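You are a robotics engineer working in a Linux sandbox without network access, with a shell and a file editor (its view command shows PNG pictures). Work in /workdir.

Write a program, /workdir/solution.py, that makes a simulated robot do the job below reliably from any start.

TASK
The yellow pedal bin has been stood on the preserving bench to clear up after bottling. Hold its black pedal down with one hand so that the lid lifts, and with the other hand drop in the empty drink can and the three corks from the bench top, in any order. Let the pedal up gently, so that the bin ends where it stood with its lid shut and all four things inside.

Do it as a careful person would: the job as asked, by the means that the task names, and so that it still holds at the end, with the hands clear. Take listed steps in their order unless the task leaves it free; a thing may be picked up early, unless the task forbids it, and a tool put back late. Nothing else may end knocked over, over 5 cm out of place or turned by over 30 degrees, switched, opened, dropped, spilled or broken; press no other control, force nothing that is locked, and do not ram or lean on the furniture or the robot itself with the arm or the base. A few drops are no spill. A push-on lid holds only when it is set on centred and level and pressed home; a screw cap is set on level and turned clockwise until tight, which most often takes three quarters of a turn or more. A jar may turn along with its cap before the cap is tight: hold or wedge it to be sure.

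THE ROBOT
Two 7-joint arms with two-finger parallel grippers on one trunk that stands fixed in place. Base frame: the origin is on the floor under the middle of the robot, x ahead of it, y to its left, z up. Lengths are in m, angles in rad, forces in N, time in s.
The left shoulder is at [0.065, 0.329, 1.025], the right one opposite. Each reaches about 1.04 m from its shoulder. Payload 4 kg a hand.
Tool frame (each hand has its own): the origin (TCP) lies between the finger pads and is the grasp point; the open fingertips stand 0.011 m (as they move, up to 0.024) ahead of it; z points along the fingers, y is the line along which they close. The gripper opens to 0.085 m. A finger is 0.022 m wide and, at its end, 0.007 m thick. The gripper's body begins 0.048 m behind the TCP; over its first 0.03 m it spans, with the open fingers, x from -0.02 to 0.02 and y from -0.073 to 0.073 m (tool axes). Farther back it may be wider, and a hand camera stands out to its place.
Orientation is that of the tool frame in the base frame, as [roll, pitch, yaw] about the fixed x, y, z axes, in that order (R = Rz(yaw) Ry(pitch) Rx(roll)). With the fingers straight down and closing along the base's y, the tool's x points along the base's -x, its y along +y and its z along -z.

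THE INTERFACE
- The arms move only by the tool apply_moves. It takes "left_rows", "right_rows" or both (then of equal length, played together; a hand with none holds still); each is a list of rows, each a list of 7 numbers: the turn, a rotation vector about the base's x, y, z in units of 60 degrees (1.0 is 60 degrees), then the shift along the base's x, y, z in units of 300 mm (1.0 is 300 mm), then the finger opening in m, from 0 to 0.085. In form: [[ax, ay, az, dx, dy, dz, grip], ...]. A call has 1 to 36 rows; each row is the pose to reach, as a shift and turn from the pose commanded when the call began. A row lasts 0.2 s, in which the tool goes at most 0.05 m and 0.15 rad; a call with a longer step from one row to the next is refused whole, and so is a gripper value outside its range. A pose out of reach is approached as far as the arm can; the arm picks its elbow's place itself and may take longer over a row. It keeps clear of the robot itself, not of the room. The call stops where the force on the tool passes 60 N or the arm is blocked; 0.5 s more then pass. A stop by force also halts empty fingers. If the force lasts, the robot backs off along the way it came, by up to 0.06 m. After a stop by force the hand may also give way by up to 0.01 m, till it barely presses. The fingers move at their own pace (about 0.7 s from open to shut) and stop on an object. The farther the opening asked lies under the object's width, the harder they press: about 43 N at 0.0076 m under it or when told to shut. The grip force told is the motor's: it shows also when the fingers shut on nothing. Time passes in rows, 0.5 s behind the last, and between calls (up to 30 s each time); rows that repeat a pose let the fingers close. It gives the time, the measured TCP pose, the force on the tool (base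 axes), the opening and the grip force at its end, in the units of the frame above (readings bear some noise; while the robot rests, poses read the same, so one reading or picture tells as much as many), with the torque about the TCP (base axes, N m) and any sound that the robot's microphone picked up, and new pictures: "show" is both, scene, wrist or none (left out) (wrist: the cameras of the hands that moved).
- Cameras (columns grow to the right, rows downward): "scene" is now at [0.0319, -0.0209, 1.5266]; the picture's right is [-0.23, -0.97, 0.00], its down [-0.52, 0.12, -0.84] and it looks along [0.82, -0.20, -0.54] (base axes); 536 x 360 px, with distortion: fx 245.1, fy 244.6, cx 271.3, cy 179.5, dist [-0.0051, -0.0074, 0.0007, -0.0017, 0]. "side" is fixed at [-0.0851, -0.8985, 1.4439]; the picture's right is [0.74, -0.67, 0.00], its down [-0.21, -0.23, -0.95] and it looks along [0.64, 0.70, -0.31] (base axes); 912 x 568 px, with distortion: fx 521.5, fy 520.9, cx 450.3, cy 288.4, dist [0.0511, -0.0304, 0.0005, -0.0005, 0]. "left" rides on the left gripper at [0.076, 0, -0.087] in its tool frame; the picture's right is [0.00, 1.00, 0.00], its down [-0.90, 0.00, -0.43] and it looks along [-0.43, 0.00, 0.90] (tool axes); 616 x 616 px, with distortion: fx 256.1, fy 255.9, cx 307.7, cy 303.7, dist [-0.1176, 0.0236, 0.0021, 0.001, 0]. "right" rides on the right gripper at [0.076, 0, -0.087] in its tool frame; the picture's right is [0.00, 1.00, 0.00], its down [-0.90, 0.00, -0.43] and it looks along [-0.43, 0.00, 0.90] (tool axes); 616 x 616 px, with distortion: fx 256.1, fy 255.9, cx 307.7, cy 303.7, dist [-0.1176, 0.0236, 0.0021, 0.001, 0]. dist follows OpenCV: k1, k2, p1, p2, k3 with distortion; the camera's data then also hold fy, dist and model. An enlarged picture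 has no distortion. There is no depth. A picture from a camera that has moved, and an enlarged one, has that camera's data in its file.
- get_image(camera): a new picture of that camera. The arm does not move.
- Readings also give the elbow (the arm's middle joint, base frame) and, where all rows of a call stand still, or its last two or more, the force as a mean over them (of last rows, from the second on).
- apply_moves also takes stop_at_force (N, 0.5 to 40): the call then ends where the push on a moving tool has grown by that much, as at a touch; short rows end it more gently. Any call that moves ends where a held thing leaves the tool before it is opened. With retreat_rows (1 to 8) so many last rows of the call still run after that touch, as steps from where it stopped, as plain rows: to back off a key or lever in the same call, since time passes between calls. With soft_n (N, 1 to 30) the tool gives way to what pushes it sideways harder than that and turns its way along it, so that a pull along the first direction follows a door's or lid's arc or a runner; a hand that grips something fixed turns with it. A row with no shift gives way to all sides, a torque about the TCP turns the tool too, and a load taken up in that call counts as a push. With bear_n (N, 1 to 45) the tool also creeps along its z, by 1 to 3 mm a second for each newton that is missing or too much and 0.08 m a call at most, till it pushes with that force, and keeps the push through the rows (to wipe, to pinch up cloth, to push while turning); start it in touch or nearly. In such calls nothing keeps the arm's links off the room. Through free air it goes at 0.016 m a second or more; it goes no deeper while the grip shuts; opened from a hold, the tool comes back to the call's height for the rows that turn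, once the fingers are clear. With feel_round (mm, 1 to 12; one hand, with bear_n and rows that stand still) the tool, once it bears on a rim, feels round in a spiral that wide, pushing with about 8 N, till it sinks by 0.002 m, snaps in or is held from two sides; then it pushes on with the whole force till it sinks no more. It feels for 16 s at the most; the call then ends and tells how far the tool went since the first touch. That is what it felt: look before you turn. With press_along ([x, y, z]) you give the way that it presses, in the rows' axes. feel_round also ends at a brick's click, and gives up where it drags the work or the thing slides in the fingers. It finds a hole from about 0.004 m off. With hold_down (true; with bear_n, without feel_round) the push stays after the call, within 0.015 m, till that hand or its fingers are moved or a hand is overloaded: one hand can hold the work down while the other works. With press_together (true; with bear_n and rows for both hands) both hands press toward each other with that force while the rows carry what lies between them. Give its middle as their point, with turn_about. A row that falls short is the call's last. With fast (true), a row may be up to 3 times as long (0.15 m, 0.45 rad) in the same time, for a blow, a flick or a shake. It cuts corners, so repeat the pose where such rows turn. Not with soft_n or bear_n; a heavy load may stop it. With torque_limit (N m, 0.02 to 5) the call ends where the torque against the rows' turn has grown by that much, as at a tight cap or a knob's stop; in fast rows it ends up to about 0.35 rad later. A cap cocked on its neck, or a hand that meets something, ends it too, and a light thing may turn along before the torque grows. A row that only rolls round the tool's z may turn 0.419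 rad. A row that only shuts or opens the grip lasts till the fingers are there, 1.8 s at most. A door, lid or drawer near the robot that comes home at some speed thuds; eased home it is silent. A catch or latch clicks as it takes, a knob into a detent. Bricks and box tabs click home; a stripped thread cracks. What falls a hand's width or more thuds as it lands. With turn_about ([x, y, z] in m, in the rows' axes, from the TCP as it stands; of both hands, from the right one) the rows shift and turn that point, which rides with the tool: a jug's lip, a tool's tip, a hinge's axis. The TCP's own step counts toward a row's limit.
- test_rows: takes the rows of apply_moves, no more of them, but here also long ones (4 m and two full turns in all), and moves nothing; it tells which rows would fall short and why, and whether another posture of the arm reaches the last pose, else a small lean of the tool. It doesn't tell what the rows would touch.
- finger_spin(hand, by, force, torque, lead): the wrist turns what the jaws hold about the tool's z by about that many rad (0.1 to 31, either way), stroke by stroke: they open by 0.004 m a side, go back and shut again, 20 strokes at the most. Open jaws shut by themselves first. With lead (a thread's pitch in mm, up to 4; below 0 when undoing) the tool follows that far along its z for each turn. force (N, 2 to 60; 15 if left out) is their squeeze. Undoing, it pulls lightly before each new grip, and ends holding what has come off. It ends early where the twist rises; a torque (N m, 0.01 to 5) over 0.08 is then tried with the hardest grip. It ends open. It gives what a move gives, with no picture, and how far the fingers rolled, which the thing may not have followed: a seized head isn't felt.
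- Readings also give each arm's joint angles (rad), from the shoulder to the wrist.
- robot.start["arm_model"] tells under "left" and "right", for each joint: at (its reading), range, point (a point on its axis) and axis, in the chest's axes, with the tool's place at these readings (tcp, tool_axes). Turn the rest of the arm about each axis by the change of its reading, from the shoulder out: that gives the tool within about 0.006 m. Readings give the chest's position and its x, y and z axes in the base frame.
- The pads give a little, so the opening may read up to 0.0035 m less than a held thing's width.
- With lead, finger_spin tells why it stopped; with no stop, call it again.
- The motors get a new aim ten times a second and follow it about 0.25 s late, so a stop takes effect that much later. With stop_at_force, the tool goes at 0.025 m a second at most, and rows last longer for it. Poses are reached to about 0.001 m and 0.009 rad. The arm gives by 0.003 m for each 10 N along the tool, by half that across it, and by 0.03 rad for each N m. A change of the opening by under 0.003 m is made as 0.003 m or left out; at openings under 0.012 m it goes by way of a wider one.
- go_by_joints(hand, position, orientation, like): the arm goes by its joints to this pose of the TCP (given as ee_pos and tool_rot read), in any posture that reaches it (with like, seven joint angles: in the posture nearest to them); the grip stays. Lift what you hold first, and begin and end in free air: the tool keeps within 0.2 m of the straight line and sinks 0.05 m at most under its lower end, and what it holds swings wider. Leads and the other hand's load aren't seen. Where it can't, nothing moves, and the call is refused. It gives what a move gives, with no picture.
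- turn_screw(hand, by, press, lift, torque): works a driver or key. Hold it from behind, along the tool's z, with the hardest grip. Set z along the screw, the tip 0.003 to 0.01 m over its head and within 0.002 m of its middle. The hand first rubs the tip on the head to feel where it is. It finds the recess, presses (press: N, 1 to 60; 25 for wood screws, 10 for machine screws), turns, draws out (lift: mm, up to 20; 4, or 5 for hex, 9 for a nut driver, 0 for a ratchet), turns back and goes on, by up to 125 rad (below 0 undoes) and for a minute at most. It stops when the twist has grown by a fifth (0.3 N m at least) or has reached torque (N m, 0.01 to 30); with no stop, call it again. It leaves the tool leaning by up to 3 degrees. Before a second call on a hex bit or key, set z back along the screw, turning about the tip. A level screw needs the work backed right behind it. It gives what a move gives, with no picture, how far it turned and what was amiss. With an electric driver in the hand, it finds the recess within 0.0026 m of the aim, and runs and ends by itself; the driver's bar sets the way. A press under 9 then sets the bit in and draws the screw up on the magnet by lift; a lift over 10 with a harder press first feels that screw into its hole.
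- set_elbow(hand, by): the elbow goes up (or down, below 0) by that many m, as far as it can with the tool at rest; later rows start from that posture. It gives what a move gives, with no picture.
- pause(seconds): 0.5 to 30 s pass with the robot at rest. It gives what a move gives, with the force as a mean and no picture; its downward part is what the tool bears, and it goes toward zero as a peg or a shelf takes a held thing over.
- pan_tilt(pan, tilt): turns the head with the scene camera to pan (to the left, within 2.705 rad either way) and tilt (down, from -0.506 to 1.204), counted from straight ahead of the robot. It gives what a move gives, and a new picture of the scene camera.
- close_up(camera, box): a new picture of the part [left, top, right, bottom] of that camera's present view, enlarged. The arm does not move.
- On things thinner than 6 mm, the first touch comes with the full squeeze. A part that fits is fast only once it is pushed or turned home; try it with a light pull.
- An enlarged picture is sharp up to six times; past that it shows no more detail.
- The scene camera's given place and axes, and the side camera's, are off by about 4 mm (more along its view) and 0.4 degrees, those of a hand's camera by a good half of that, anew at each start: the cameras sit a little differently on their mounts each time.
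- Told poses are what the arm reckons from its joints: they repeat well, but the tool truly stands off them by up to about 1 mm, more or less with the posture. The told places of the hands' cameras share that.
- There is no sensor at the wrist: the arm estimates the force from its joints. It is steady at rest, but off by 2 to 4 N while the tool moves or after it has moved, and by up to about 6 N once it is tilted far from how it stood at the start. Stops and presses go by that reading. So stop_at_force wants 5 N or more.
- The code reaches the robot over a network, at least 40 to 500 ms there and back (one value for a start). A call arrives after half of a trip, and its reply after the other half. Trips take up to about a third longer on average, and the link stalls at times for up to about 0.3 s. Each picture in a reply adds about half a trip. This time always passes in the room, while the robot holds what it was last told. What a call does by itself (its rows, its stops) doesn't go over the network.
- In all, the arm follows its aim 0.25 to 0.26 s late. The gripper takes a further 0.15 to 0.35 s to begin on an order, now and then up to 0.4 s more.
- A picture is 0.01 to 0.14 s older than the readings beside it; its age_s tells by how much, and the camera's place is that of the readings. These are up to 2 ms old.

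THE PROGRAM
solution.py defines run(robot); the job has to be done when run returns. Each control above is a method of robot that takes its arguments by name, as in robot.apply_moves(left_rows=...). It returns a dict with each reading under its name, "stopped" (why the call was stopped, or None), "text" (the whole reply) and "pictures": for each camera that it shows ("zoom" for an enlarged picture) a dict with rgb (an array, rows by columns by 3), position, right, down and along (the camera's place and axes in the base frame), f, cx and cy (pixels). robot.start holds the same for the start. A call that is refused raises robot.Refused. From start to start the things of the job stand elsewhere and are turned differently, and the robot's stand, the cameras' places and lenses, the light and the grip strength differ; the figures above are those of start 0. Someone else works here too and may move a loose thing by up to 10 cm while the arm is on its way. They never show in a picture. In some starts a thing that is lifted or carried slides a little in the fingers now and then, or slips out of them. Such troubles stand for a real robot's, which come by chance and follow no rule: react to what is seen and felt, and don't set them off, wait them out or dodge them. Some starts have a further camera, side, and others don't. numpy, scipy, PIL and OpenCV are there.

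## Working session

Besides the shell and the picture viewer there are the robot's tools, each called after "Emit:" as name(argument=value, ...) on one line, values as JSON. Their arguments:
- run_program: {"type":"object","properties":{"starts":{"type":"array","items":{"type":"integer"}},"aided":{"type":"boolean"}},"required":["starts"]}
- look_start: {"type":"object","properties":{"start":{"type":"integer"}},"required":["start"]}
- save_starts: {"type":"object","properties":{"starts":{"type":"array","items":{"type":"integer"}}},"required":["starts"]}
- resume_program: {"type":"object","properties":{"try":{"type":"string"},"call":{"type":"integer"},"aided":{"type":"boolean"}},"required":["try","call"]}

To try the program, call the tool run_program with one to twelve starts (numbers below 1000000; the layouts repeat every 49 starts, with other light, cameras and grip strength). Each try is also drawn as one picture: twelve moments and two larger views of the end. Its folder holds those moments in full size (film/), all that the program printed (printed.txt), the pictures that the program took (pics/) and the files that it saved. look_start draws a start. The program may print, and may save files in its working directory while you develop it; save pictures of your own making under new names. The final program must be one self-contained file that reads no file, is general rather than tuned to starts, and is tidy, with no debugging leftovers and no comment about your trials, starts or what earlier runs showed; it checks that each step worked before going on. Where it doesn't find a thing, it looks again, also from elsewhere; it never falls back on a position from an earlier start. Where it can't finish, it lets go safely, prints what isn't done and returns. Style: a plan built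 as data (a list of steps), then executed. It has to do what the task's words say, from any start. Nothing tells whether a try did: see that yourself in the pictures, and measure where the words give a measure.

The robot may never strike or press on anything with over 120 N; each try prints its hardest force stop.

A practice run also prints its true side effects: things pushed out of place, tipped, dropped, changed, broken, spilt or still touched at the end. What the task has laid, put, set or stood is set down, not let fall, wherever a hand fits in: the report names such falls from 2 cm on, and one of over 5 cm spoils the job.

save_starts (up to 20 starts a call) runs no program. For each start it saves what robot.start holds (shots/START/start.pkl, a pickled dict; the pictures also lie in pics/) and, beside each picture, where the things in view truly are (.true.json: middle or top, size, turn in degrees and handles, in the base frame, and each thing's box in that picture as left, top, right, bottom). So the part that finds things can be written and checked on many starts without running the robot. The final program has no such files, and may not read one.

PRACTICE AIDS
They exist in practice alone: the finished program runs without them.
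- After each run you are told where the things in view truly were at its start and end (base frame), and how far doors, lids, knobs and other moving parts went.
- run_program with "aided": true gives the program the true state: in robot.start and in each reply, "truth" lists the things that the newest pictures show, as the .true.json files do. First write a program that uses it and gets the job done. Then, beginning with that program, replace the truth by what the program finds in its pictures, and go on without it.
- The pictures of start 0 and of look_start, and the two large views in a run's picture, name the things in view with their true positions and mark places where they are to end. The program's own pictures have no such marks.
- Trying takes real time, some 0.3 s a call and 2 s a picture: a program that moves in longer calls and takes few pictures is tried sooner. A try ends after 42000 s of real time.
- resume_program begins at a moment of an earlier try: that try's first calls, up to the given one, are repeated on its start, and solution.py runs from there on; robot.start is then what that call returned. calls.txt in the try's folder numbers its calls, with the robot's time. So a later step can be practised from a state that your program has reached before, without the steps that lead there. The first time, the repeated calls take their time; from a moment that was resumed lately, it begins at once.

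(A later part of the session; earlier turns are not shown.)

```bash
cd /workdir && cat src/p1*.py src/p2*.py
```

```text
"""Hold the pedal of the yellow bin down and drop in the drink can and the three corks.

The head camera surveys the bench. A plan is then built as a list of steps and executed:
things that the dropping hand cannot get at are passed over to its side, the bin is turned
on the spot if its pedal cannot be reached, one hand holds the pedal while the other drops
the things in, the pedal is eased up, and the bin is turned back.

A pose is [x, y, z, heading, pitch, roll] in m and degrees: the fingers point along the
heading, pitched down, and at roll 0 the hand camera is on top.
"""
import itertools
from dataclasses import dataclass, field, replace

import cv2
import numpy as np
from numpy.lib.stride_tricks import sliding_window_view
from scipy.ndimage import map_coordinates
from scipy.optimize import linear_sum_assignment, minimize
from scipy.spatial.distance import cdist
from scipy.spatial.transform import Rotation

SIDES = ("left", "right")
OTHER = {"left": "right", "right": "left"}
OUTWARD = {"left": 1.0, "right": -1.0}
UP = np.array([0.0, 0.0, 1.0])

BENCH_Z, BENCH_LENGTH = 0.86, 1.58
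SHELF_Z, SHELF_DEPTH = 1.48, 0.23
WANTED = {"can": 1, "cork": 3}
SIZES = {"can": (0.033, 0.115), "cork": (0.012, 0.042)}  # radius, length

# Round things are outlined as (height over the bench, radius).
BIN_YELLOW = ((0.024, 0.119), (0.345, 0.119), (0.354, 0.124), (0.366, 0.114), (0.378, 0.075), (0.383, 0.01))
OUTLINES = {"can": ((0.014, 0.033), (0.095, 0.033), (0.115, 0.028)), "cork": ((0.0, 0.0125), (0.042, 0.0125))}
CROCK_POT = ((0.125, 0.06), (0.17, 0.083), (0.25, 0.083), (0.32, 0.053))
CRUET_GLASS = ((0.004, 0.027), (0.025, 0.032), (0.066, 0.031), (0.092, 0.022))
CRUET = (0.035, 0.09)
BIN_RADIUS, BIN_MOUTH, BIN_RIM_Z, BIN_TOP_Z = 0.125, 0.11, 1.208, 1.245

# The bin's black parts: span toward the pedal, half width, span in z.
BIN_PARTS = {"pedal": ((0.124, 0.173), 0.044, (0.894, 0.904)),
             "tab": ((0.122, 0.142), 0.038, (1.208, 1.214)),
             "hinge": ((-0.132, -0.12), 0.033, (1.178, 1.222))}
PEDAL_SPOT, PEDAL_Z, PEDAL_TRAVEL = 0.152, 0.904, 0.028
LID_OPEN = 68.0


class Trouble(Exception):
    """A step did not work out."""


# ---------------------------------------------------------------- geometry

def unit(v):
    return v / np.maximum(np.linalg.norm(v, axis=-1, keepdims=True), 1e-9)


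def dot(a, b):
    return (a * b).sum(-1)


def ramp(values, low, high):
    """0 at `low`, 1 at `high`."""
    return np.clip((values - low) / (high - low), 0, 1)


def wrap(degrees):
    return (degrees + 180.0) % 360.0 - 180.0


def level(degrees):
    """The horizontal unit vector with this heading."""
    a = np.radians(degrees)
    return np.stack([np.cos(a), np.sin(a), np.zeros_like(a)], -1)


def heading_of(v):
    return np.degrees(np.arctan2(v[..., 1], v[..., 0]))


def at_height(xy, z):
    return np.array([xy[0], xy[1], z])


def apart(a, b):
    """Horizontal distance."""
    return np.linalg.norm(a[..., :2] - b[..., :2], axis=-1)


def grid(*axes):
    return np.array(list(itertools.product(*axes)), float)


def frames(poses):
    """Tool axes, as matrix columns, of poses or of their last three numbers."""
    poses = np.asarray(poses, float)
    ahead = level(poses[..., -3])
    pitch, roll = np.radians(poses[..., -2, None]), np.radians(poses[..., -1, None])
    z = ahead * np.cos(pitch) - UP * np.sin(pitch)
    top = ahead * np.sin(pitch) + UP * np.cos(pitch)
    x = top * np.cos(roll) + np.cross(z, top) * np.sin(roll)
    return np.stack([x, np.cross(z, x), z], -1)


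def aimed(points, angles, lead=(0.0, 0.0, 0.0)):
    """Poses with these angles that put the tool point `lead` at `points`."""
    places = points - frames(angles) @ np.asarray(lead, float)
    return np.concatenate([places, np.broadcast_to(angles, places.shape)], -1)


def shifted(poses, by):
    moved = np.array(poses, float)
    moved[..., :3] += by
    return moved


def backed(poses, distance):
    return shifted(poses, -distance * frames(poses)[..., 2])


def between(a, b, count):
    """`count` poses from a to b, on an axis before the last."""
    share = np.linspace(0.0, 1.0, count)[:, None]
    return a[..., None, :] * (1 - share) + b[..., None, :] * share


def rings(foot, outline, axis=UP, count=32):
    """Points on a body of revolution."""
    first = unit(np.cross(axis, [0.3, 0.2, 0.9]))
    angle = np.linspace(0, 2 * np.pi, count, endpoint=False)[:, None]
    circle = np.cos(angle) * first + np.sin(angle) * np.cross(axis, first)
    return np.concatenate([foot + height * axis + radius * circle for height, radius in outline])


# ---------------------------------------------------------------- the room

@dataclass
class Cylinder:
    centre: np.ndarray
    radius: float
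    half: float
    axis: np.ndarray = field(default_factory=UP.copy)

    def distance(self, points):
        offset = points - self.centre
        along = offset @ self.axis
        out = np.sqrt(np.maximum(dot(offset, offset) - along ** 2, 0)) - self.radius
        over = np.abs(along) - self.half
        return np.minimum(np.maximum(out, over), 0) + np.hypot(np.maximum(out, 0), np.maximum(over, 0))

    def corners(self):
        return rings(self.centre, ((-self.half, self.radius), (self.half, self.radius)), self.axis)


def post(xy, radius, top, bottom=BENCH_Z):
    return Cylinder(at_height(xy, (top + bottom) / 2), radius, (top - bottom) / 2)


class Box:
    """An upright box with spans along a heading, to the left of it and in z."""

    def __init__(self, origin, heading, *spans):
        self.axes = np.array([level(heading), level(heading + 90.0), UP])
        spans = np.array(spans, float)
        self.centre = at_height(origin, 0.0) + spans.mean(1) @ self.axes
        self.half = np.ptp(spans, axis=1) / 2

    def distance(self, points):
        out = np.abs((points - self.centre) @ self.axes.T) - self.half
        return np.minimum(out.max(-1), 0) + np.linalg.norm(np.maximum(out, 0), axis=-1)

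    def corners(self):
        return self.centre + (grid((-1, 1), (-1, 1), (-1, 1)) * self.half) @ self.axes


@dataclass
class Balls:
    balls: np.ndarray  # rows of x, y, z, radius

    def distance(self, points):
        return (cdist(points, self.balls[:, :3]) - self.balls[:, 3]).min(1, initial=1.0)


@dataclass
class Bench:
    heading: float  # toward the wall
    front: float
    wall: float
    end: float      # its right end, counted to the left

    def local(self, points):
        return points @ level(self.heading), points @ level(self.heading + 90.0)

    def point(self, depth, along):
        depth, along = np.asarray(depth)[..., None], np.asarray(along)[..., None]
        return depth * level(self.heading) + along * level(self.heading + 90.0) + BENCH_Z * UP

    def inset(self, points):
        """How far points lie inside the edges of the top."""
        depth, along = self.local(points)
        return np.min([depth - self.front, self.wall - depth, along - self.end, self.end + BENCH_LENGTH - along], 0)

    def solids(self):
        """The wall, the shelf with its brackets, and the cabinet past the right end with its handles."""
        spans = [((self.wall, 3), (-3, 3), (0, 3)),
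                 ((self.wall - 0.03, 3), (-3, 3), (SHELF_Z - 0.09, 3)),
                 ((self.wall - SHELF_DEPTH, 3), (-3, 3), (SHELF_Z, 3)),
                 ((self.front - 0.08, 3), (-3, self.end - 0.03), (0, 3)),
                 ((self.front - 0.14, 3), (-3, self.end - 0.07), (0, 3))]
        return [Box((0, 0), self.heading, *s) for s in spans]


def crock_solids(xy, heading):
    """The vinegar crock with its tap, on a round seat with four splayed legs."""
    steps = ((0.091, 0.095, 0.125), (0.085, 0.125, 0.275), (0.068, 0.275, 0.323))
    tap = post(xy - 0.105 * level(heading)[:2], 0.032, BENCH_Z + 0.2, BENCH_Z + 0.11)
    legs = [Cylinder(at_height(xy, BENCH_Z + 0.05) + 0.092 * out, 0.011, 0.052, unit(UP - 0.2 * out))
            for out in level(heading + np.arange(45.0, 360.0, 90.0))]
    return [post(xy, radius, BENCH_Z + top, BENCH_Z + bottom) for radius, bottom, top in steps] + [tap] + legs


def crusher_solids(front, heading):
    """The can crusher with its raised lever, from the middle of its plate's front edge."""
    steps = (((0, 0.26), 0.063, 0.025), ((0.13, 0.26), 0.035, 0.27), ((0.19, 0.26), 0.018, 0.47))
    return [Box(front, heading, span, (-half, half), (BENCH_Z, BENCH_Z + top)) for span, half, top in steps]


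@dataclass
class Bin:
    xy: np.ndarray
    yaw: float = 0.0  # where its pedal points
    is_open: bool = False
    rough: bool = True  # placed by the head camera alone

    def part(self, name):
        out, half, heights = BIN_PARTS[name]
        return Box(self.xy, self.yaw, out, (-half, half), heights)

    def pedal_spot(self):
        return at_height(self.xy, PEDAL_Z) + PEDAL_SPOT * level(self.yaw)

    def body(self):
        return post(self.xy, BIN_RADIUS, BIN_RIM_Z if self.is_open else BIN_TOP_Z)

    def raised_lid(self):
        ahead, angle = level(self.yaw), np.radians(LID_OPEN)
        along = ahead * np.cos(angle) + UP * np.sin(angle)
        normal = UP * np.cos(angle) - ahead * np.sin(angle)
        hinge = at_height(self.xy, BIN_RIM_Z) - BIN_RADIUS * ahead
        return [Cylinder(hinge + BIN_RADIUS * along + 0.015 * normal, BIN_RADIUS + 0.003, 0.022, normal),
                Cylinder(hinge + 0.245 * along + 0.004 * normal, 0.04, 0.008, normal)]

    def solids(self, pedal=True):
        lid = self.raised_lid() if self.is_open else [self.part("tab")]
        return [self.body(), self.part("hinge")] + lid + [self.part("pedal")] * pedal

    def swept(self):
        """The rings through which its pedal and its lid's parts go as it is turned."""
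        return [post(self.xy, 0.18, PEDAL_Z + 0.005), post(self.xy, 0.146, BIN_TOP_Z - 0.015, 1.175)]


@dataclass(eq=False)
class Thing:
    kind: str
    xy: np.ndarray
    lying: float = None  # the heading of its axis, if it does not stand
    rough: bool = True   # placed by the head camera

    def solid(self):
        radius, length = SIZES[self.kind]
        if self.lying is None:
            return post(self.xy, radius, BENCH_Z + length)
        return Cylinder(at_height(self.xy, BENCH_Z + radius), radius, length / 2, level(self.lying))

    def is_like(self, other):
        """Whether a grasp that was chosen for the other one suits this one, once shifted."""
        if self.lying is None or other.lying is None:
            return self.lying is other.lying and apart(self.xy, other.xy) < 0.02
        return abs(wrap(2 * (self.lying - other.lying))) < 24 and apart(self.xy, other.xy) < 0.02

    def outline(self):
        """Points on the part of it that stands out from the wood."""
        solid, length = self.solid(), SIZES[self.kind][1]
        return rings(solid.centre - length / 2 * solid.axis, OUTLINES[self.kind], solid.axis, 16)

    def balls(self):
        """Spheres (x, y, z, radius) that fill it."""
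        solid = self.solid()
        steps = np.linspace(-1, 1, 3)[:, None] * (solid.half - 0.6 * solid.radius)
        return np.c_[solid.centre + steps * solid.axis, np.full(3, 1.15 * solid.radius)]


@dataclass
class Room:
    bin: Bin = None
    bench: Bench = None
    crock: list = field(default_factory=list)  # this and the next three are lists of solids
    crusher: list = field(default_factory=list)
    clutter: list = field(default_factory=list)
    cruet: list = field(default_factory=list)
    things: list = field(default_factory=list)  # the can and the corks that lie about

    def others(self):
        """The solids on the bench that hide what is behind them."""
        return self.crock + self.crusher + self.clutter + self.bin.solids()

    def surroundings(self, without=()):
        """All solids but the bin's."""
        loose = [thing.solid() for thing in self.things if thing not in without]
        return self.bench.solids() + self.crock + self.crusher + self.clutter + self.cruet + loose

    def solids(self, without=()):
        return self.surroundings(without) + self.bin.solids()

    def free_places(self, thing, solids):
        """Places near the bench's front to set a thing down, with costs for distance and closeness; best first."""
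        bench = self.bench
        middle = bench.local(at_height(self.bin.xy, 0))[1]
        places = bench.point(*grid(bench.front + np.arange(0.07, 0.24, 0.04), middle + np.arange(-0.6, 0.6, 0.04)).T)
        probes = np.c_[places + 0.03 * UP, np.full(len(places), SIZES[thing.kind][0])][:, None]
        gaps = gap_to(solids + self.bin.swept(), probes)
        costs = 1.5 * apart(places, thing.xy) + ramp(gaps, 0.09, 0.03) + 0.3 * ramp(bench.inset(places), 0.15, 0.07)
        free = (gaps > 0.05) & (bench.inset(places) > 0.06)
        return sorted(zip(places[free, :2], costs[free]), key=lambda place: place[1])


def gap_to(solids, balls):
    """The least gap between each set of spheres [..., n, 4] and the solids, up to 0.1 m."""
    sets = balls.reshape(-1, *balls.shape[-2:])
    points, radii = sets[..., :3], sets[..., 3]
    middles = points.mean(1)
    extents = (np.linalg.norm(points - middles[:, None], axis=-1) + radii).max(1)
    least = np.full(len(sets), 0.1)
    for solid in solids:
        near = np.nonzero(solid.distance(middles) - extents < least)[0]
        if len(near):
            gaps = solid.distance(points[near].reshape(-1, 3)).reshape(len(near), -1) - radii[near]
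            least[near] = np.minimum(least[near], gaps.min(1))
    return least.reshape(balls.shape[:-2])


# ---------------------------------------------------------------- the arms

FULL_OPEN = 0.085
TRUNK = post((0.0, 0.0), 0.09, 1.65, 0.0)


def finger_reach(opening):
    """How far the fingertips stand ahead of the TCP."""
    return np.sqrt(0.0575 ** 2 - (opening / 2 - 0.0057) ** 2) - 0.033


def finger_balls(opening):
    """Spheres in the tool frame that fill the two finger pads."""
    y, tip = opening / 2 + 0.0035, finger_reach(opening)
    return grid((-0.005, 0.005), (-y, y), (tip - 0.006, tip - 0.022), (0.007,))


def hand_balls(opening):
    """Spheres in the tool frame that fill the hand behind the pads, with its cameras."""
    w, tip, share = opening / 2, finger_reach(opening), opening / FULL_OPEN
    joint = np.array([w + 0.024, tip - 0.051])
    knuckle = np.array([0.055 + 0.007 * share, -0.064 - 0.023 * share])
    paired = [(0, w + 0.011, tip - 0.036, 0.014), (0, *joint, 0.015), (0, *(joint + knuckle) / 2, 0.017),
              (0, *knuckle, 0.019), (0, w / 2 + 0.011, -0.056, 0.02), (0, 0.026, -0.078, 0.026),
              (0.06, 0.026, -0.16, 0.028)]
    single = [(0, 0, -0.105, 0.043), (0, 0, -0.14, 0.046), (0, 0, -0.185, 0.049), (0, 0, -0.23, 0.052),
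              (0.081, 0, -0.098, 0.031), (0.055, 0, -0.125, 0.024)]
    return np.concatenate([paired, np.array(paired) * [1, -1, 1, 1], single])


def gripper_balls(opening):
    return np.concatenate([finger_balls(opening), hand_balls(opening)])


def placed(balls, places, axes):
    """Spheres of the tool frame in the base frame."""
    centres = places[..., None, :] + balls[:, :3] @ np.swapaxes(axes, -1, -2)
    return np.concatenate([centres, np.broadcast_to(balls[:, 3:], centres.shape[:-1] + (1,))], -1)


def link_balls(shoulder, elbow, wrist):
    """Spheres that fill the upper arm, the forearm and the wrist joint."""
    stations = [(shoulder, elbow, share, 0.065) for share in (0.25, 0.5, 0.75)]
    stations += [(elbow, wrist, *s) for s in ((0, 0.08), (0.25, 0.065), (0.5, 0.055), (0.75, 0.062), (1, 0.072))]
    centres = np.stack([a + share * (b - a) for a, b, share, _ in stations], -2)
    radii = np.array([[s[3]] for s in stations])
    return np.concatenate([centres, np.broadcast_to(radii, centres.shape[:-1] + (1,))], -1)


class Arm:
    """The kinematics of one arm, which is worked with its elbow up."""

    def __init__(self, start, side):
        model, chest = start["arm_model"][side], np.array(start["chest position"])
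        self.zero = np.array(model["at"])
        self.limits = np.array(model["range"])[:, 1]
        self.points = np.array(model["point"]) + chest
        self.joint_axes = unit(np.array(model["axis"]))
        self.tcp = np.array(model["tcp"]) + chest
        self.tool_axes = np.array(model["tool_axes"]).T
        self.shoulder = at_height(self.points[0], self.points[1, 2])
        self.upper, self.fore, self.tool = np.linalg.norm(
            np.diff([*self.points[[1, 3, 5]], self.tcp], axis=0), axis=1)

    def forward(self, joints):
        """The TCP, the tool's axes and the joints' places at these joint angles."""
        turn, shift, places = np.eye(3), np.zeros(3), []
        turns = Rotation.from_rotvec(self.joint_axes * (joints - self.zero)[:, None]).as_matrix()
        for point, own in zip(self.points, turns):
            places.append(turn @ point + shift)
            shift, turn = turn @ (point - own @ point) + shift, turn @ own
        return turn @ self.tcp + shift, turn @ self.tool_axes, places

    def balls_at(self, joints, opening):
        tcp, axes, places = self.forward(np.asarray(joints))
        return np.concatenate([link_balls(self.shoulder, places[3], places[5]),
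                               placed(gripper_balls(opening), tcp, axes)])

    def balls_in(self, pose, opening):
        return np.concatenate([self.limb(pose)[0], placed(gripper_balls(opening), pose[:3], frames(pose))])

    def bearing(self, point):
        return float(heading_of(point[:2] - self.shoulder[:2]))

    def solve(self, poses):
        """The joint angles, the elbow and the wrist at these poses, and how much reach and range is to spare."""
        axes = frames(poses)
        tool = axes[..., 2]
        wrist = poses[..., :3] - self.tool * tool
        span = np.linalg.norm(wrist - self.shoulder, axis=-1)
        line = unit(wrist - self.shoulder)
        side = unit(np.cross(UP, line))
        along = (self.upper ** 2 - self.fore ** 2 + span ** 2) / (2 * span)
        rise = np.sqrt(np.maximum(self.upper ** 2 - along ** 2, 0))
        elbow = self.shoulder + along[..., None] * line + rise[..., None] * np.cross(line, side)
        upper, fore = unit(elbow - self.shoulder), unit(wrist - elbow)
        ahead, aside, under = dot(tool, fore), dot(tool, side), dot(tool, np.cross(side, fore))
        carried = side - (aside / np.maximum(1 + ahead, 0.1))[..., None] * (fore + tool)
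        twist, bend = np.arctan2(dot(carried, axes[..., 0]), -dot(carried, axes[..., 1])), np.arctan2(aside, under)
        sense = self.joint_axes[0, 2]
        joints = np.stack([sense * np.radians(heading_of(line)), np.arctan2(dot(np.cross(UP, upper), side), upper[..., 2]),
                           0 * span, np.arccos(dot(upper, fore).clip(-1, 1)), -sense * bend,
                           np.arccos(ahead.clip(-1, 1)), sense * (twist + bend)], -1)
        to_wrist_flip = np.hypot(aside, np.maximum(under, 0)) - 0.05
        spare = np.min([self.upper + self.fore - 0.012 - span, apart(wrist, self.shoulder) - 0.14,
                        0.3 * to_wrist_flip, 0.12 * (self.limits - 0.12 - np.abs(joints)).min(-1)], 0)
        return joints, elbow, wrist, spare

    def posture(self, pose):
        return self.solve(pose)[0]

    def limb(self, poses):
        """The links' spheres at these poses, and how much is to spare."""
        _, elbow, wrist, spare = self.solve(poses)
        return link_balls(self.shoulder, elbow, wrist), spare

    def straying(self, joints, goal, middle):
        """How far from its middle pose the hand passes when the joints go evenly to a goal."""
        passed, meant = (self.balls_at(j, FULL_OPEN)[-len(gripper_balls(0.0)):]
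                         for j in ((joints + self.posture(goal)) / 2, self.posture(middle)))
        return np.linalg.norm(passed - meant, axis=1).max()
```

```bash
cd /workdir && cat src/p3*.py src/p4*.py
```

```text
# ---------------------------------------------------------------- pictures

def blur(image, sigma):
    return cv2.GaussianBlur(image, (0, 0), sigma)


def disc(radius):
    size = 2 * int(round(radius)) + 1
    return cv2.getStructuringElement(cv2.MORPH_ELLIPSE, (size, size))


def patches(mask, thickness, least):
    """The pixels (u, v) of each connected patch that is thick and large enough, largest first."""
    mask = cv2.morphologyEx(np.uint8(mask), cv2.MORPH_OPEN, disc(thickness / 2))
    _, labels, stats, _ = cv2.connectedComponentsWithStats(mask)
    order = 1 + np.argsort(-stats[1:, cv2.CC_STAT_AREA])
    return [np.argwhere(labels == i)[:, ::-1] for i in order[:12] if stats[i, cv2.CC_STAT_AREA] >= least]


def lens_of(picture):
    return np.array([[picture["f"], 0, picture["cx"]],
                     [0, picture.get("fy", picture["f"]), picture["cy"]], [0, 0, 1.0]])


def axes_of(picture):
    return Rotation.from_matrix([picture["right"], picture["down"], picture["along"]]).as_matrix()


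def undistorted(picture):
    rgb = np.ascontiguousarray(picture["rgb"], np.uint8)
    return cv2.undistort(rgb, lens_of(picture), np.array(picture["dist"], float)) if "dist" in picture else rgb


def mosaic(picture, zooms, times=3):
    """A picture, enlarged, with sharper pictures of its parts pasted in."""
    rgb = cv2.resize(undistorted(picture), None, fx=times, fy=times, interpolation=cv2.INTER_CUBIC)
    whole = {key: picture[key] for key in ("position", "right", "down", "along")}
    whole.update(rgb=rgb, f=times * picture["f"], fy=times * picture.get("fy", picture["f"]),
                 cx=times * (picture["cx"] + 0.5) - 0.5, cy=times * (picture["cy"] + 0.5) - 0.5)
    for zoom in zooms:
        warp = lens_of(whole) @ axes_of(whole) @ axes_of(zoom).T @ np.linalg.inv(lens_of(zoom))
        tile = np.dstack([zoom["rgb"], np.full(zoom["rgb"].shape[:2], 255)]).astype(np.uint8)
        tile = cv2.warpPerspective(tile, warp, rgb.shape[1::-1])
        inside = tile[..., 3] == 255
        rgb[inside] = np.clip(tile[inside, :3] * (rgb[inside].mean() / tile[inside, :3].mean()), 1, 255)
    return whole


class View:
    """An undistorted picture with its camera.

    `light`, `red` and `yellow` are log G, log R/G and log G/B, less those of the bench's wood,
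    which takes out exposure and colour cast. `seen` is false where the robot is in the way.
    """

    def __init__(self, picture, robot_balls, on_hand=False):
        self.rgb, self.lens = undistorted(picture), lens_of(picture)
        self.origin, self.axes = np.array(picture["position"], float), axes_of(picture)
        self.on_hand = on_hand
        self.height, self.width = self.rgb.shape[:2]
        self.coarse = np.dstack(np.meshgrid(np.arange(0, self.width, 4), np.arange(0, self.height, 4)))
        rays = self.rays(self.coarse)
        self.seen = self.enlarged(self.unblocked(rays, robot_balls)) & self.rgb.any(-1)
        r, g, b = np.moveaxis(np.log(self.rgb.astype(np.float32) + 4), -1, 0)
        tones = np.dstack([blur(g, 0.6), blur(r - g, 1.2), blur(g - b, 1.2)])
        wood = self.wood_tone(tones[::4, ::4][self.seen[::4, ::4] & (rays[..., 2] < -0.25)])
        self.light, self.red, self.yellow = np.moveaxis(tones - wood, -1, 0)

    @staticmethod
    def wood_tone(tones):
        wood = np.array([4.8, 0.28, 0.49], np.float32)
        for spread in ((0.9, 0.16, 0.2), (0.6, 0.08, 0.12), (0.5, 0.05, 0.08)):
            like = tones[(np.abs(tones - wood) < spread).all(1)]
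            if len(like) > 50:
                wood = np.median(like, 0)
        return wood

    def unblocked(self, rays, balls):
        blocked = np.zeros(rays.shape[:2], bool)
        for *centre, radius in balls:
            offset = centre - self.origin
            reach = np.linalg.norm(offset)
            if reach > radius + 0.02:
                blocked |= rays @ offset > reach * np.cos(np.arcsin(radius / reach) + 0.02)
        return ~blocked

    def enlarged(self, coarse_mask):
        return np.kron(coarse_mask, np.ones((4, 4), bool))[:self.height, :self.width]

    def rays(self, uv):
        flat = (uv - self.lens[:2, 2]) / np.diag(self.lens)[:2]
        return unit(np.concatenate([flat, np.ones_like(flat[..., :1])], -1) @ self.axes)

    def project(self, points):
        local = (points - self.origin) @ self.axes.T
        return local[..., :2] / np.maximum(local[..., 2:], 0.02) * np.diag(self.lens)[:2] + self.lens[:2, 2]

    def on_plane(self, uv, z):
        rays = self.rays(uv)
        return self.origin + rays * (z - self.origin[2]) / np.minimum(rays[..., 2:], -1e-3)

    def scale(self, point):
        """Pixels per metre at a point, as the mean of both directions."""
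        offset = point - self.origin
        depth = max(offset @ self.axes[2], 0.05)
        return self.lens[0, 0] * np.sqrt(np.linalg.norm(offset) / depth) / depth

    def sample(self, image, points):
        """Values of an image at a two-dimensional array of points; 0 outside the picture."""
        uv = self.project(points).astype(np.float32)
        return cv2.remap(image.astype(np.float32), uv, None, cv2.INTER_LINEAR)

    def hull(self, points):
        return cv2.convexHull(self.project(points).astype(np.float32))[:, 0]

    def covered(self, solids, margin=0.0, above=0.0):
        """The pixels that solids cover, or their parts above a height."""
        mask = np.zeros((self.height, self.width), np.uint8)
        for solid in solids:
            corners = np.maximum(solid.corners(), [-9, -9, above])
            corners = corners[(corners - self.origin) @ self.axes[2] > 0.02]
            if len(corners) > 2:
                outline = np.int32(np.round(self.hull(corners)))
                cv2.fillConvexPoly(mask, outline, 1)
                cv2.polylines(mask, [outline], True, 1, int(2 * margin * self.scale(solid.centre)) + 1)
        return mask > 0

    def over(self, bench, inset):
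        """The pixels that look at the bench's top."""
        return self.enlarged(bench.inset(self.on_plane(self.coarse, BENCH_Z)) > inset)

    def near(self, points):
        """Whether small things at these places are near enough to be told."""
        return apart(points, self.origin) < (0.33 if self.on_hand else 1.4)

    def bin_yellow(self):
        return ramp(self.yellow, 0.1, 0.34) * (self.red > -0.16) * (self.red < 0.12)

    def black(self):
        return ramp(self.light, -0.3, -0.7) * ramp(self.yellow, 0.02, -0.12) * (self.yellow > -0.75)

    def clay(self):
        return ramp(self.red, 0.05, 0.15) * (self.yellow > -0.3)

    def blue(self):
        return (self.yellow < -0.75) & (self.red < -0.35)

    def teal(self):
        return (self.red < -0.4) & (self.yellow < -0.1) & (self.yellow > -0.6) & (self.light > -0.8)

    def green(self):
        return (self.red < -0.22) & (self.yellow > -0.05)

    def unlike_wood(self):
        return ramp(np.hypot(self.red / 0.11, self.yellow / 0.17), 0.6, 1.4)

    def strange(self):
        return np.hypot(self.red, self.yellow) > 0.25

    def woody(self):
        """Wood, also in shadow or behind glass, unless it is overexposed."""
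        like = (np.abs(self.yellow) < 0.2) & (np.abs(self.red + 0.04) < 0.16) & (self.light > -0.8)
        return cv2.erode(np.uint8(like & self.seen & (self.rgb[..., 0] < 250)), disc(3)) > 0

    def glassy(self):
        """The faint green that glass gives to the wood behind it."""
        tint, wood = 0.6 * self.yellow - self.red, np.float32(self.woody())
        usual = blur((tint * wood)[::4, ::4], 15) / (blur(wood[::4, ::4], 15) + 1e-3)
        return ramp(blur(tint, 2) - cv2.resize(usual, (self.width, self.height)), 0.004, 0.024) * wood

    def speckled(self):
        """Cork: the colour of wood, but with edges in all directions instead of a grain."""
        du, dv = (cv2.Sobel(self.light, cv2.CV_32F, *order) / 8 for order in ((1, 0), (0, 1)))
        uu, uv, vv = (blur(product, 2.5) for product in (du * du, du * dv, dv * dv))
        weaker = np.sqrt(np.maximum((uu + vv) / 2 - np.hypot((uu - vv) / 2, uv), 0))
        red, yellow = blur(self.red, 3), blur(self.yellow, 3)
        by_black = cv2.dilate(cv2.erode(np.uint8(self.light < -0.9), disc(3)), disc(9))
        return ramp(weaker, 0.015, 0.045) * (np.abs(red) < 0.15) * (np.abs(yellow + 0.07) < 0.25) * (1 - by_black)


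class Evidence:
    """Per-pixel votes for (+1) and against (-1) something, to be summed within outlines."""

    def __init__(self, view, belief, valid=True):
        self.view = view
        votes = (2 * belief.astype(np.float32) - 1) * (view.seen & valid)
        self.sums = np.pad(np.cumsum(votes, 1, np.float32), ((1, 1), (1, 0)))

    def within(self, points):
        """The votes within the outline of a convex body."""
        corners = self.view.hull(points).astype(float)
        edges = np.roll(corners, -1, 0) - corners
        pieces = np.clip(np.abs(edges[:, 1]), 1, 400).astype(int)
        edge = np.repeat(np.arange(len(edges)), pieces)
        share = (np.arange(len(edge)) - (np.cumsum(pieces) - pieces)[edge] + 0.5) / pieces[edge]
        u, v = (corners[edge] + share[:, None] * edges[edge]).T
        sums = map_coordinates(self.sums, [v + 1, u + 0.5], order=1, mode="nearest")
        return float(sums @ (edges[edge, 1] / pieces[edge]))

    def share(self, points):
        """The same as a share of the outline's area."""
        return self.within(points) / max(cv2.contourArea(self.view.hull(points)), 1.0)


# ---------------------------------------------------------------- finding things

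def best_fit(score, guess, steps):
    """The parameters near a guess with the highest score."""
    guess, steps = np.asarray(guess, float), np.asarray(steps, float)
    simplex = np.vstack([np.zeros(len(guess)), np.eye(len(guess))])
    found = minimize(lambda x: -score(guess + x * steps), simplex[0], method="Nelder-Mead",
                     options={"initial_simplex": simplex, "xatol": 0.02, "fatol": 1e3})
    return guess + found.x * steps


def standing(xy, outline):
    return rings(at_height(xy, BENCH_Z), outline)


def fit_round(evidence, outline, starts):
    """The best place for an upright body of revolution, and the greatest share of votes for it."""
    if not len(starts):
        return None, 0.0
    weights = [(3.0 if e.view.on_hand else 1.0) / e.view.scale(at_height(starts[0], 1.0)) ** 2 for e in evidence]

    def score(xy):
        return 1e6 * np.dot(weights, [e.within(standing(xy, outline)) for e in evidence])

    xy = max((best_fit(score, start, (0.02, 0.02)) for start in starts), key=score)
    return xy, max(e.share(standing(xy, outline)) for e in evidence)


def spot_round(view, belief, outline):
    """Rough places of upright bodies of one colour."""
    middle = BENCH_Z + (outline[0][0] + outline[-1][0]) / 2
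    places = [view.on_plane(uv.mean(0), middle)[:2] for uv in patches((belief > 0.5) & view.seen, 4, 100)[:4]]
    return [xy for xy in places if np.linalg.norm(xy) < 1.6]


def find_bin(views, guess=None):
    """The shut bin's place and the way its pedal points, or None."""
    starts = [guess.xy] if guess else spot_round(views[0], views[0].bin_yellow(), BIN_YELLOW)
    xy, share = fit_round([Evidence(view, view.bin_yellow()) for view in views], BIN_YELLOW, starts)
    if share < 0.1:
        return None
    yaws = np.arange(-180.0, 180.0, 2.0)
    scores = np.zeros(len(yaws))
    for view in views:
        belief = 0.35 + 0.65 * view.black()
        near = Evidence(view, belief)
        far = Evidence(view, belief, ~view.covered([post(xy, BIN_RADIUS - 0.003, BIN_TOP_Z - 0.02)]))
        for (i, yaw), name in itertools.product(enumerate(yaws), BIN_PARTS):
            part = Bin(xy, yaw).part(name)
            facing = unit(part.centre[:2] - xy) @ (view.origin[:2] - xy) > BIN_RADIUS
            scores[i] += (near if facing else far).within(part.corners()) / view.scale(part.centre) ** 2
    top = np.maximum(scores - scores.max() + 0.1 * np.ptp(scores), 0)
    top *= np.abs(wrap(yaws - yaws[scores.argmax()])) < 20
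    return Bin(xy, float(heading_of(top @ level(yaws))), rough=not any(view.on_hand for view in views))


def mouth_shows(view, bin_):
    """Whether the bin's dark inside shows where the shut lid would be, or None if hidden."""
    mouth = Cylinder(at_height(bin_.xy, BIN_RIM_Z), 0.8 * BIN_MOUTH, 0.001)
    pixels = view.covered([mouth]) & view.seen
    return bool(view.bin_yellow()[pixels].mean() < 0.6) if pixels.sum() > 50 else None


def find_bench(view, bin_):
    """The bench's direction and edges, from the wood around the bin; or None."""
    offsets = np.arange(-1.0, 1.0, 0.005)
    wood = (view.unlike_wood() < 0.5) & view.seen

    def plan(image, heading):
        bench = Bench(heading, 0, 0, 0)
        depth, along = bench.local(at_height(bin_.xy, 0))
        depths, alongs = depth + offsets[60:300], along + offsets
        return view.sample(image, bench.point(depths[:, None], alongs[None, :])), depths, alongs

    def straightness(heading):
        return (np.diff(plan(wood, heading)[0].sum(1), axis=0).clip(None, 0) ** 2).sum()

    heading = max(heading_of(bin_.xy) + np.arange(-45.0, 45.0, 1.5), key=straightness)
    heading = float(max(heading + np.arange(-1.5, 1.6, 0.25), key=straightness))
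    share, depths, alongs = plan(wood, heading)
    rows = share.sum(1)
    middle = int(np.argmin(np.abs(offsets[60:300])))
    back = middle + int(np.argmax(rows[middle:-4] - rows[middle + 4:])) + 2
    columns = share[back - 80:back - 10].mean(0) > 0.25
    if rows[back - 10] < 60 or not columns.any():
        return None
    light = plan(view.light, heading)[0]
    shown = (plan(view.seen, heading)[0] > 0.99) & columns
    rises = ((light[2:] - light[:-2] > 0.15) & shown[2:] & shown[:-2]).sum(1)[:back - 85]
    front = np.nonzero(rises >= 0.5 * rises.max())[0][-1] + 1
    return Bench(heading, depths[front], depths[back], alongs[np.argmax(columns)])


def find_crock(views, room):
    """Solids for the clay crock on its stand, or none unless most of it shows."""
    starts = [xy for view in views for xy in spot_round(view, view.clay(), CROCK_POT)
              if room.bench.inset(at_height(xy, 0)) > 0]
    xy, share = fit_round([Evidence(view, view.clay(), view.bin_yellow() < 0.5) for view in views], CROCK_POT, starts)
    trace("crock", xy, share)
    return crock_solids(xy, room.bench.heading) if share > 0.45 else []


def find_crusher(view, room):
    """Solids for the can crusher, known by its blue plate; or none."""
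    bench = room.bench
    for uv in patches(view.blue() & view.seen, 2, 60)[:1]:
        points = view.on_plane(uv, BENCH_Z + 0.01)
        depth, along = bench.local(points[bench.inset(points) > 0.08])
        if len(depth) > 60:
            front = bench.point(np.percentile(depth, 1), np.percentile(along, (2, 98)).mean())
            return crusher_solids(front, bench.heading)
    return []


def likely_places(view, belief, bench, solids, size, least):
    """Free places on the bench where the belief is strongest over a body of this size, best first."""
    (radius, length), step = size, 0.004
    cells = bench.point(np.arange(bench.front, bench.wall, step)[:, None], bench.end + np.arange(0, BENCH_LENGTH, step))
    strength = blur(np.mean([view.sample(belief, cells + share * length * UP) for share in (0.2, 0.5, 0.8)], 0),
                    0.5 * radius / step)
    peaks = (strength > least) & (strength >= cv2.dilate(strength, disc(1.5 * radius / step)))
    peaks &= view.near(cells)
    places = cells[peaks][np.argsort(-strength[peaks])]
    probes = np.c_[places + 0.02 * UP, np.full(len(places), 0.5 * radius)]
    return places[gap_to(solids, probes[:, None]) > 0][:8, :2]


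def fit_thing(evidence, kind, xy):
    """The thing near a place, standing or lying, and the share of votes for it."""
    radius = SIZES[kind][0]

    def votes(x):
        return evidence.within(Thing(kind, x[:2], *x[2:]).outline())

    upright = best_fit(votes, xy, (radius / 2, radius / 2))
    lying = best_fit(votes, max(([*xy, heading] for heading in range(0, 180, 20)), key=votes),
                     (radius / 2, radius / 2, 15))
    best = lying if votes(lying) > 1.15 * max(votes(upright), 0) else upright
    thing = Thing(kind, best[:2], *best[2:], rough=not evidence.view.on_hand)
    return thing, evidence.share(thing.outline())


def find_can(view, room):
    """The can as a list of one or none. It is known by its teal label, or from above where it is expected."""
    teal, others = view.teal() & view.seen, room.others()
    valid = teal | view.over(room.bench, 0.015) & ~view.covered(others, 0.004)
    belief = view.unlike_wood() * ~view.green()
    places = [view.on_plane(uv.mean(0), BENCH_Z + 0.07) for uv in patches(teal, 2, 25)[:5]]
    places = [place[:2] for place in places
              if room.bench.inset(place) > -0.02 and min(solid.distance(place) for solid in others) > 0]
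    if view.on_hand:
        places += list(likely_places(view, belief * (valid & view.seen), room.bench, others, SIZES["can"], 0.5)[:2])
    evidence, label = Evidence(view, belief, valid), Evidence(view, 0.5 + 0.5 * teal)
    fits = sorted((fit_thing(evidence, "can", xy) for xy in places), key=lambda fit: -fit[1])
    known = [thing.xy for thing in room.things if thing.kind == "can" and view.on_hand]
    return [can for can, share in fits if view.near(can.xy) and (
        share > 0.2 and label.share(can.outline()) > 0.05
        or share > 0.6 and any(apart(can.xy, xy) < 0.15 for xy in known))][:1]


def find_corks(view, room, cans):
    others, belief = room.others() + [can.solid() for can in cans], view.speckled()
    valid = view.seen & ~view.covered(others, 0.004, above=BENCH_Z + 0.045)
    corks = []
    for xy in likely_places(view, belief * valid, room.bench, others, SIZES["cork"], 0.25):
        cork, share = fit_thing(Evidence(view, belief, valid), "cork", xy)
        if share > 0.5:
            corks.append(cork)
            valid &= ~view.covered([cork.solid()], 0.002)
    return corks[:WANTED["cork"]]


def find_things(view, room):
    cans = find_can(view, room)
    return cans + find_corks(view, room, cans)


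def standing_in(view, uv):
    """An upright cylinder that accounts for a patch of the picture."""
    offsets = (view.on_plane(uv, BENCH_Z) - view.origin)[:, :2]
    middle = heading_of(offsets.mean(0))
    low, high = np.percentile(wrap(heading_of(offsets) - middle), (0.5, 99.5))
    near, far = np.percentile(np.linalg.norm(offsets, axis=1), (0.5, 99.5))
    sine = np.sin(np.radians(high - low) / 2)
    radius = near * sine
    height = (view.origin[2] - BENCH_Z) * (1 - (near + radius) / far)
    return post(view.origin + (near + 0.5 * radius) * level(middle + (low + high) / 2), radius,
                BENCH_Z + np.clip(height, 1.6 * radius, 0.2))


def find_clutter(view, room):
    """Solids for the other coloured things that stand on the bench."""
    known = room.crock + room.crusher + room.bin.solids() + [thing.solid() for thing in room.things]
    free = view.seen & view.over(room.bench, 0.03) & ~view.covered(known, 0.012)
    return [standing_in(view, uv) for mask in (view.green(), view.strange() & ~view.green())
            for uv in patches(mask & free, view.width / 100, view.width ** 2 / 2000)]


def find_cruet(view, room):
    """A solid for the glass cruet, as a list of one or none."""
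    solids = room.crock + room.crusher + room.bin.solids() + [thing.solid() for thing in room.things]
    glassy, valid = view.glassy(), view.over(room.bench, 0.0) & ~view.covered(solids) & view.woody()
    places = likely_places(view, glassy * valid, room.bench, solids, CRUET, 0.3)
    xy, share = fit_round([Evidence(view, glassy, valid)], CRUET_GLASS, places[:3])
    trace("cruet", xy, share)
    return [post(xy, CRUET[0], BENCH_Z + CRUET[1])] if share > 0.42 else []
```

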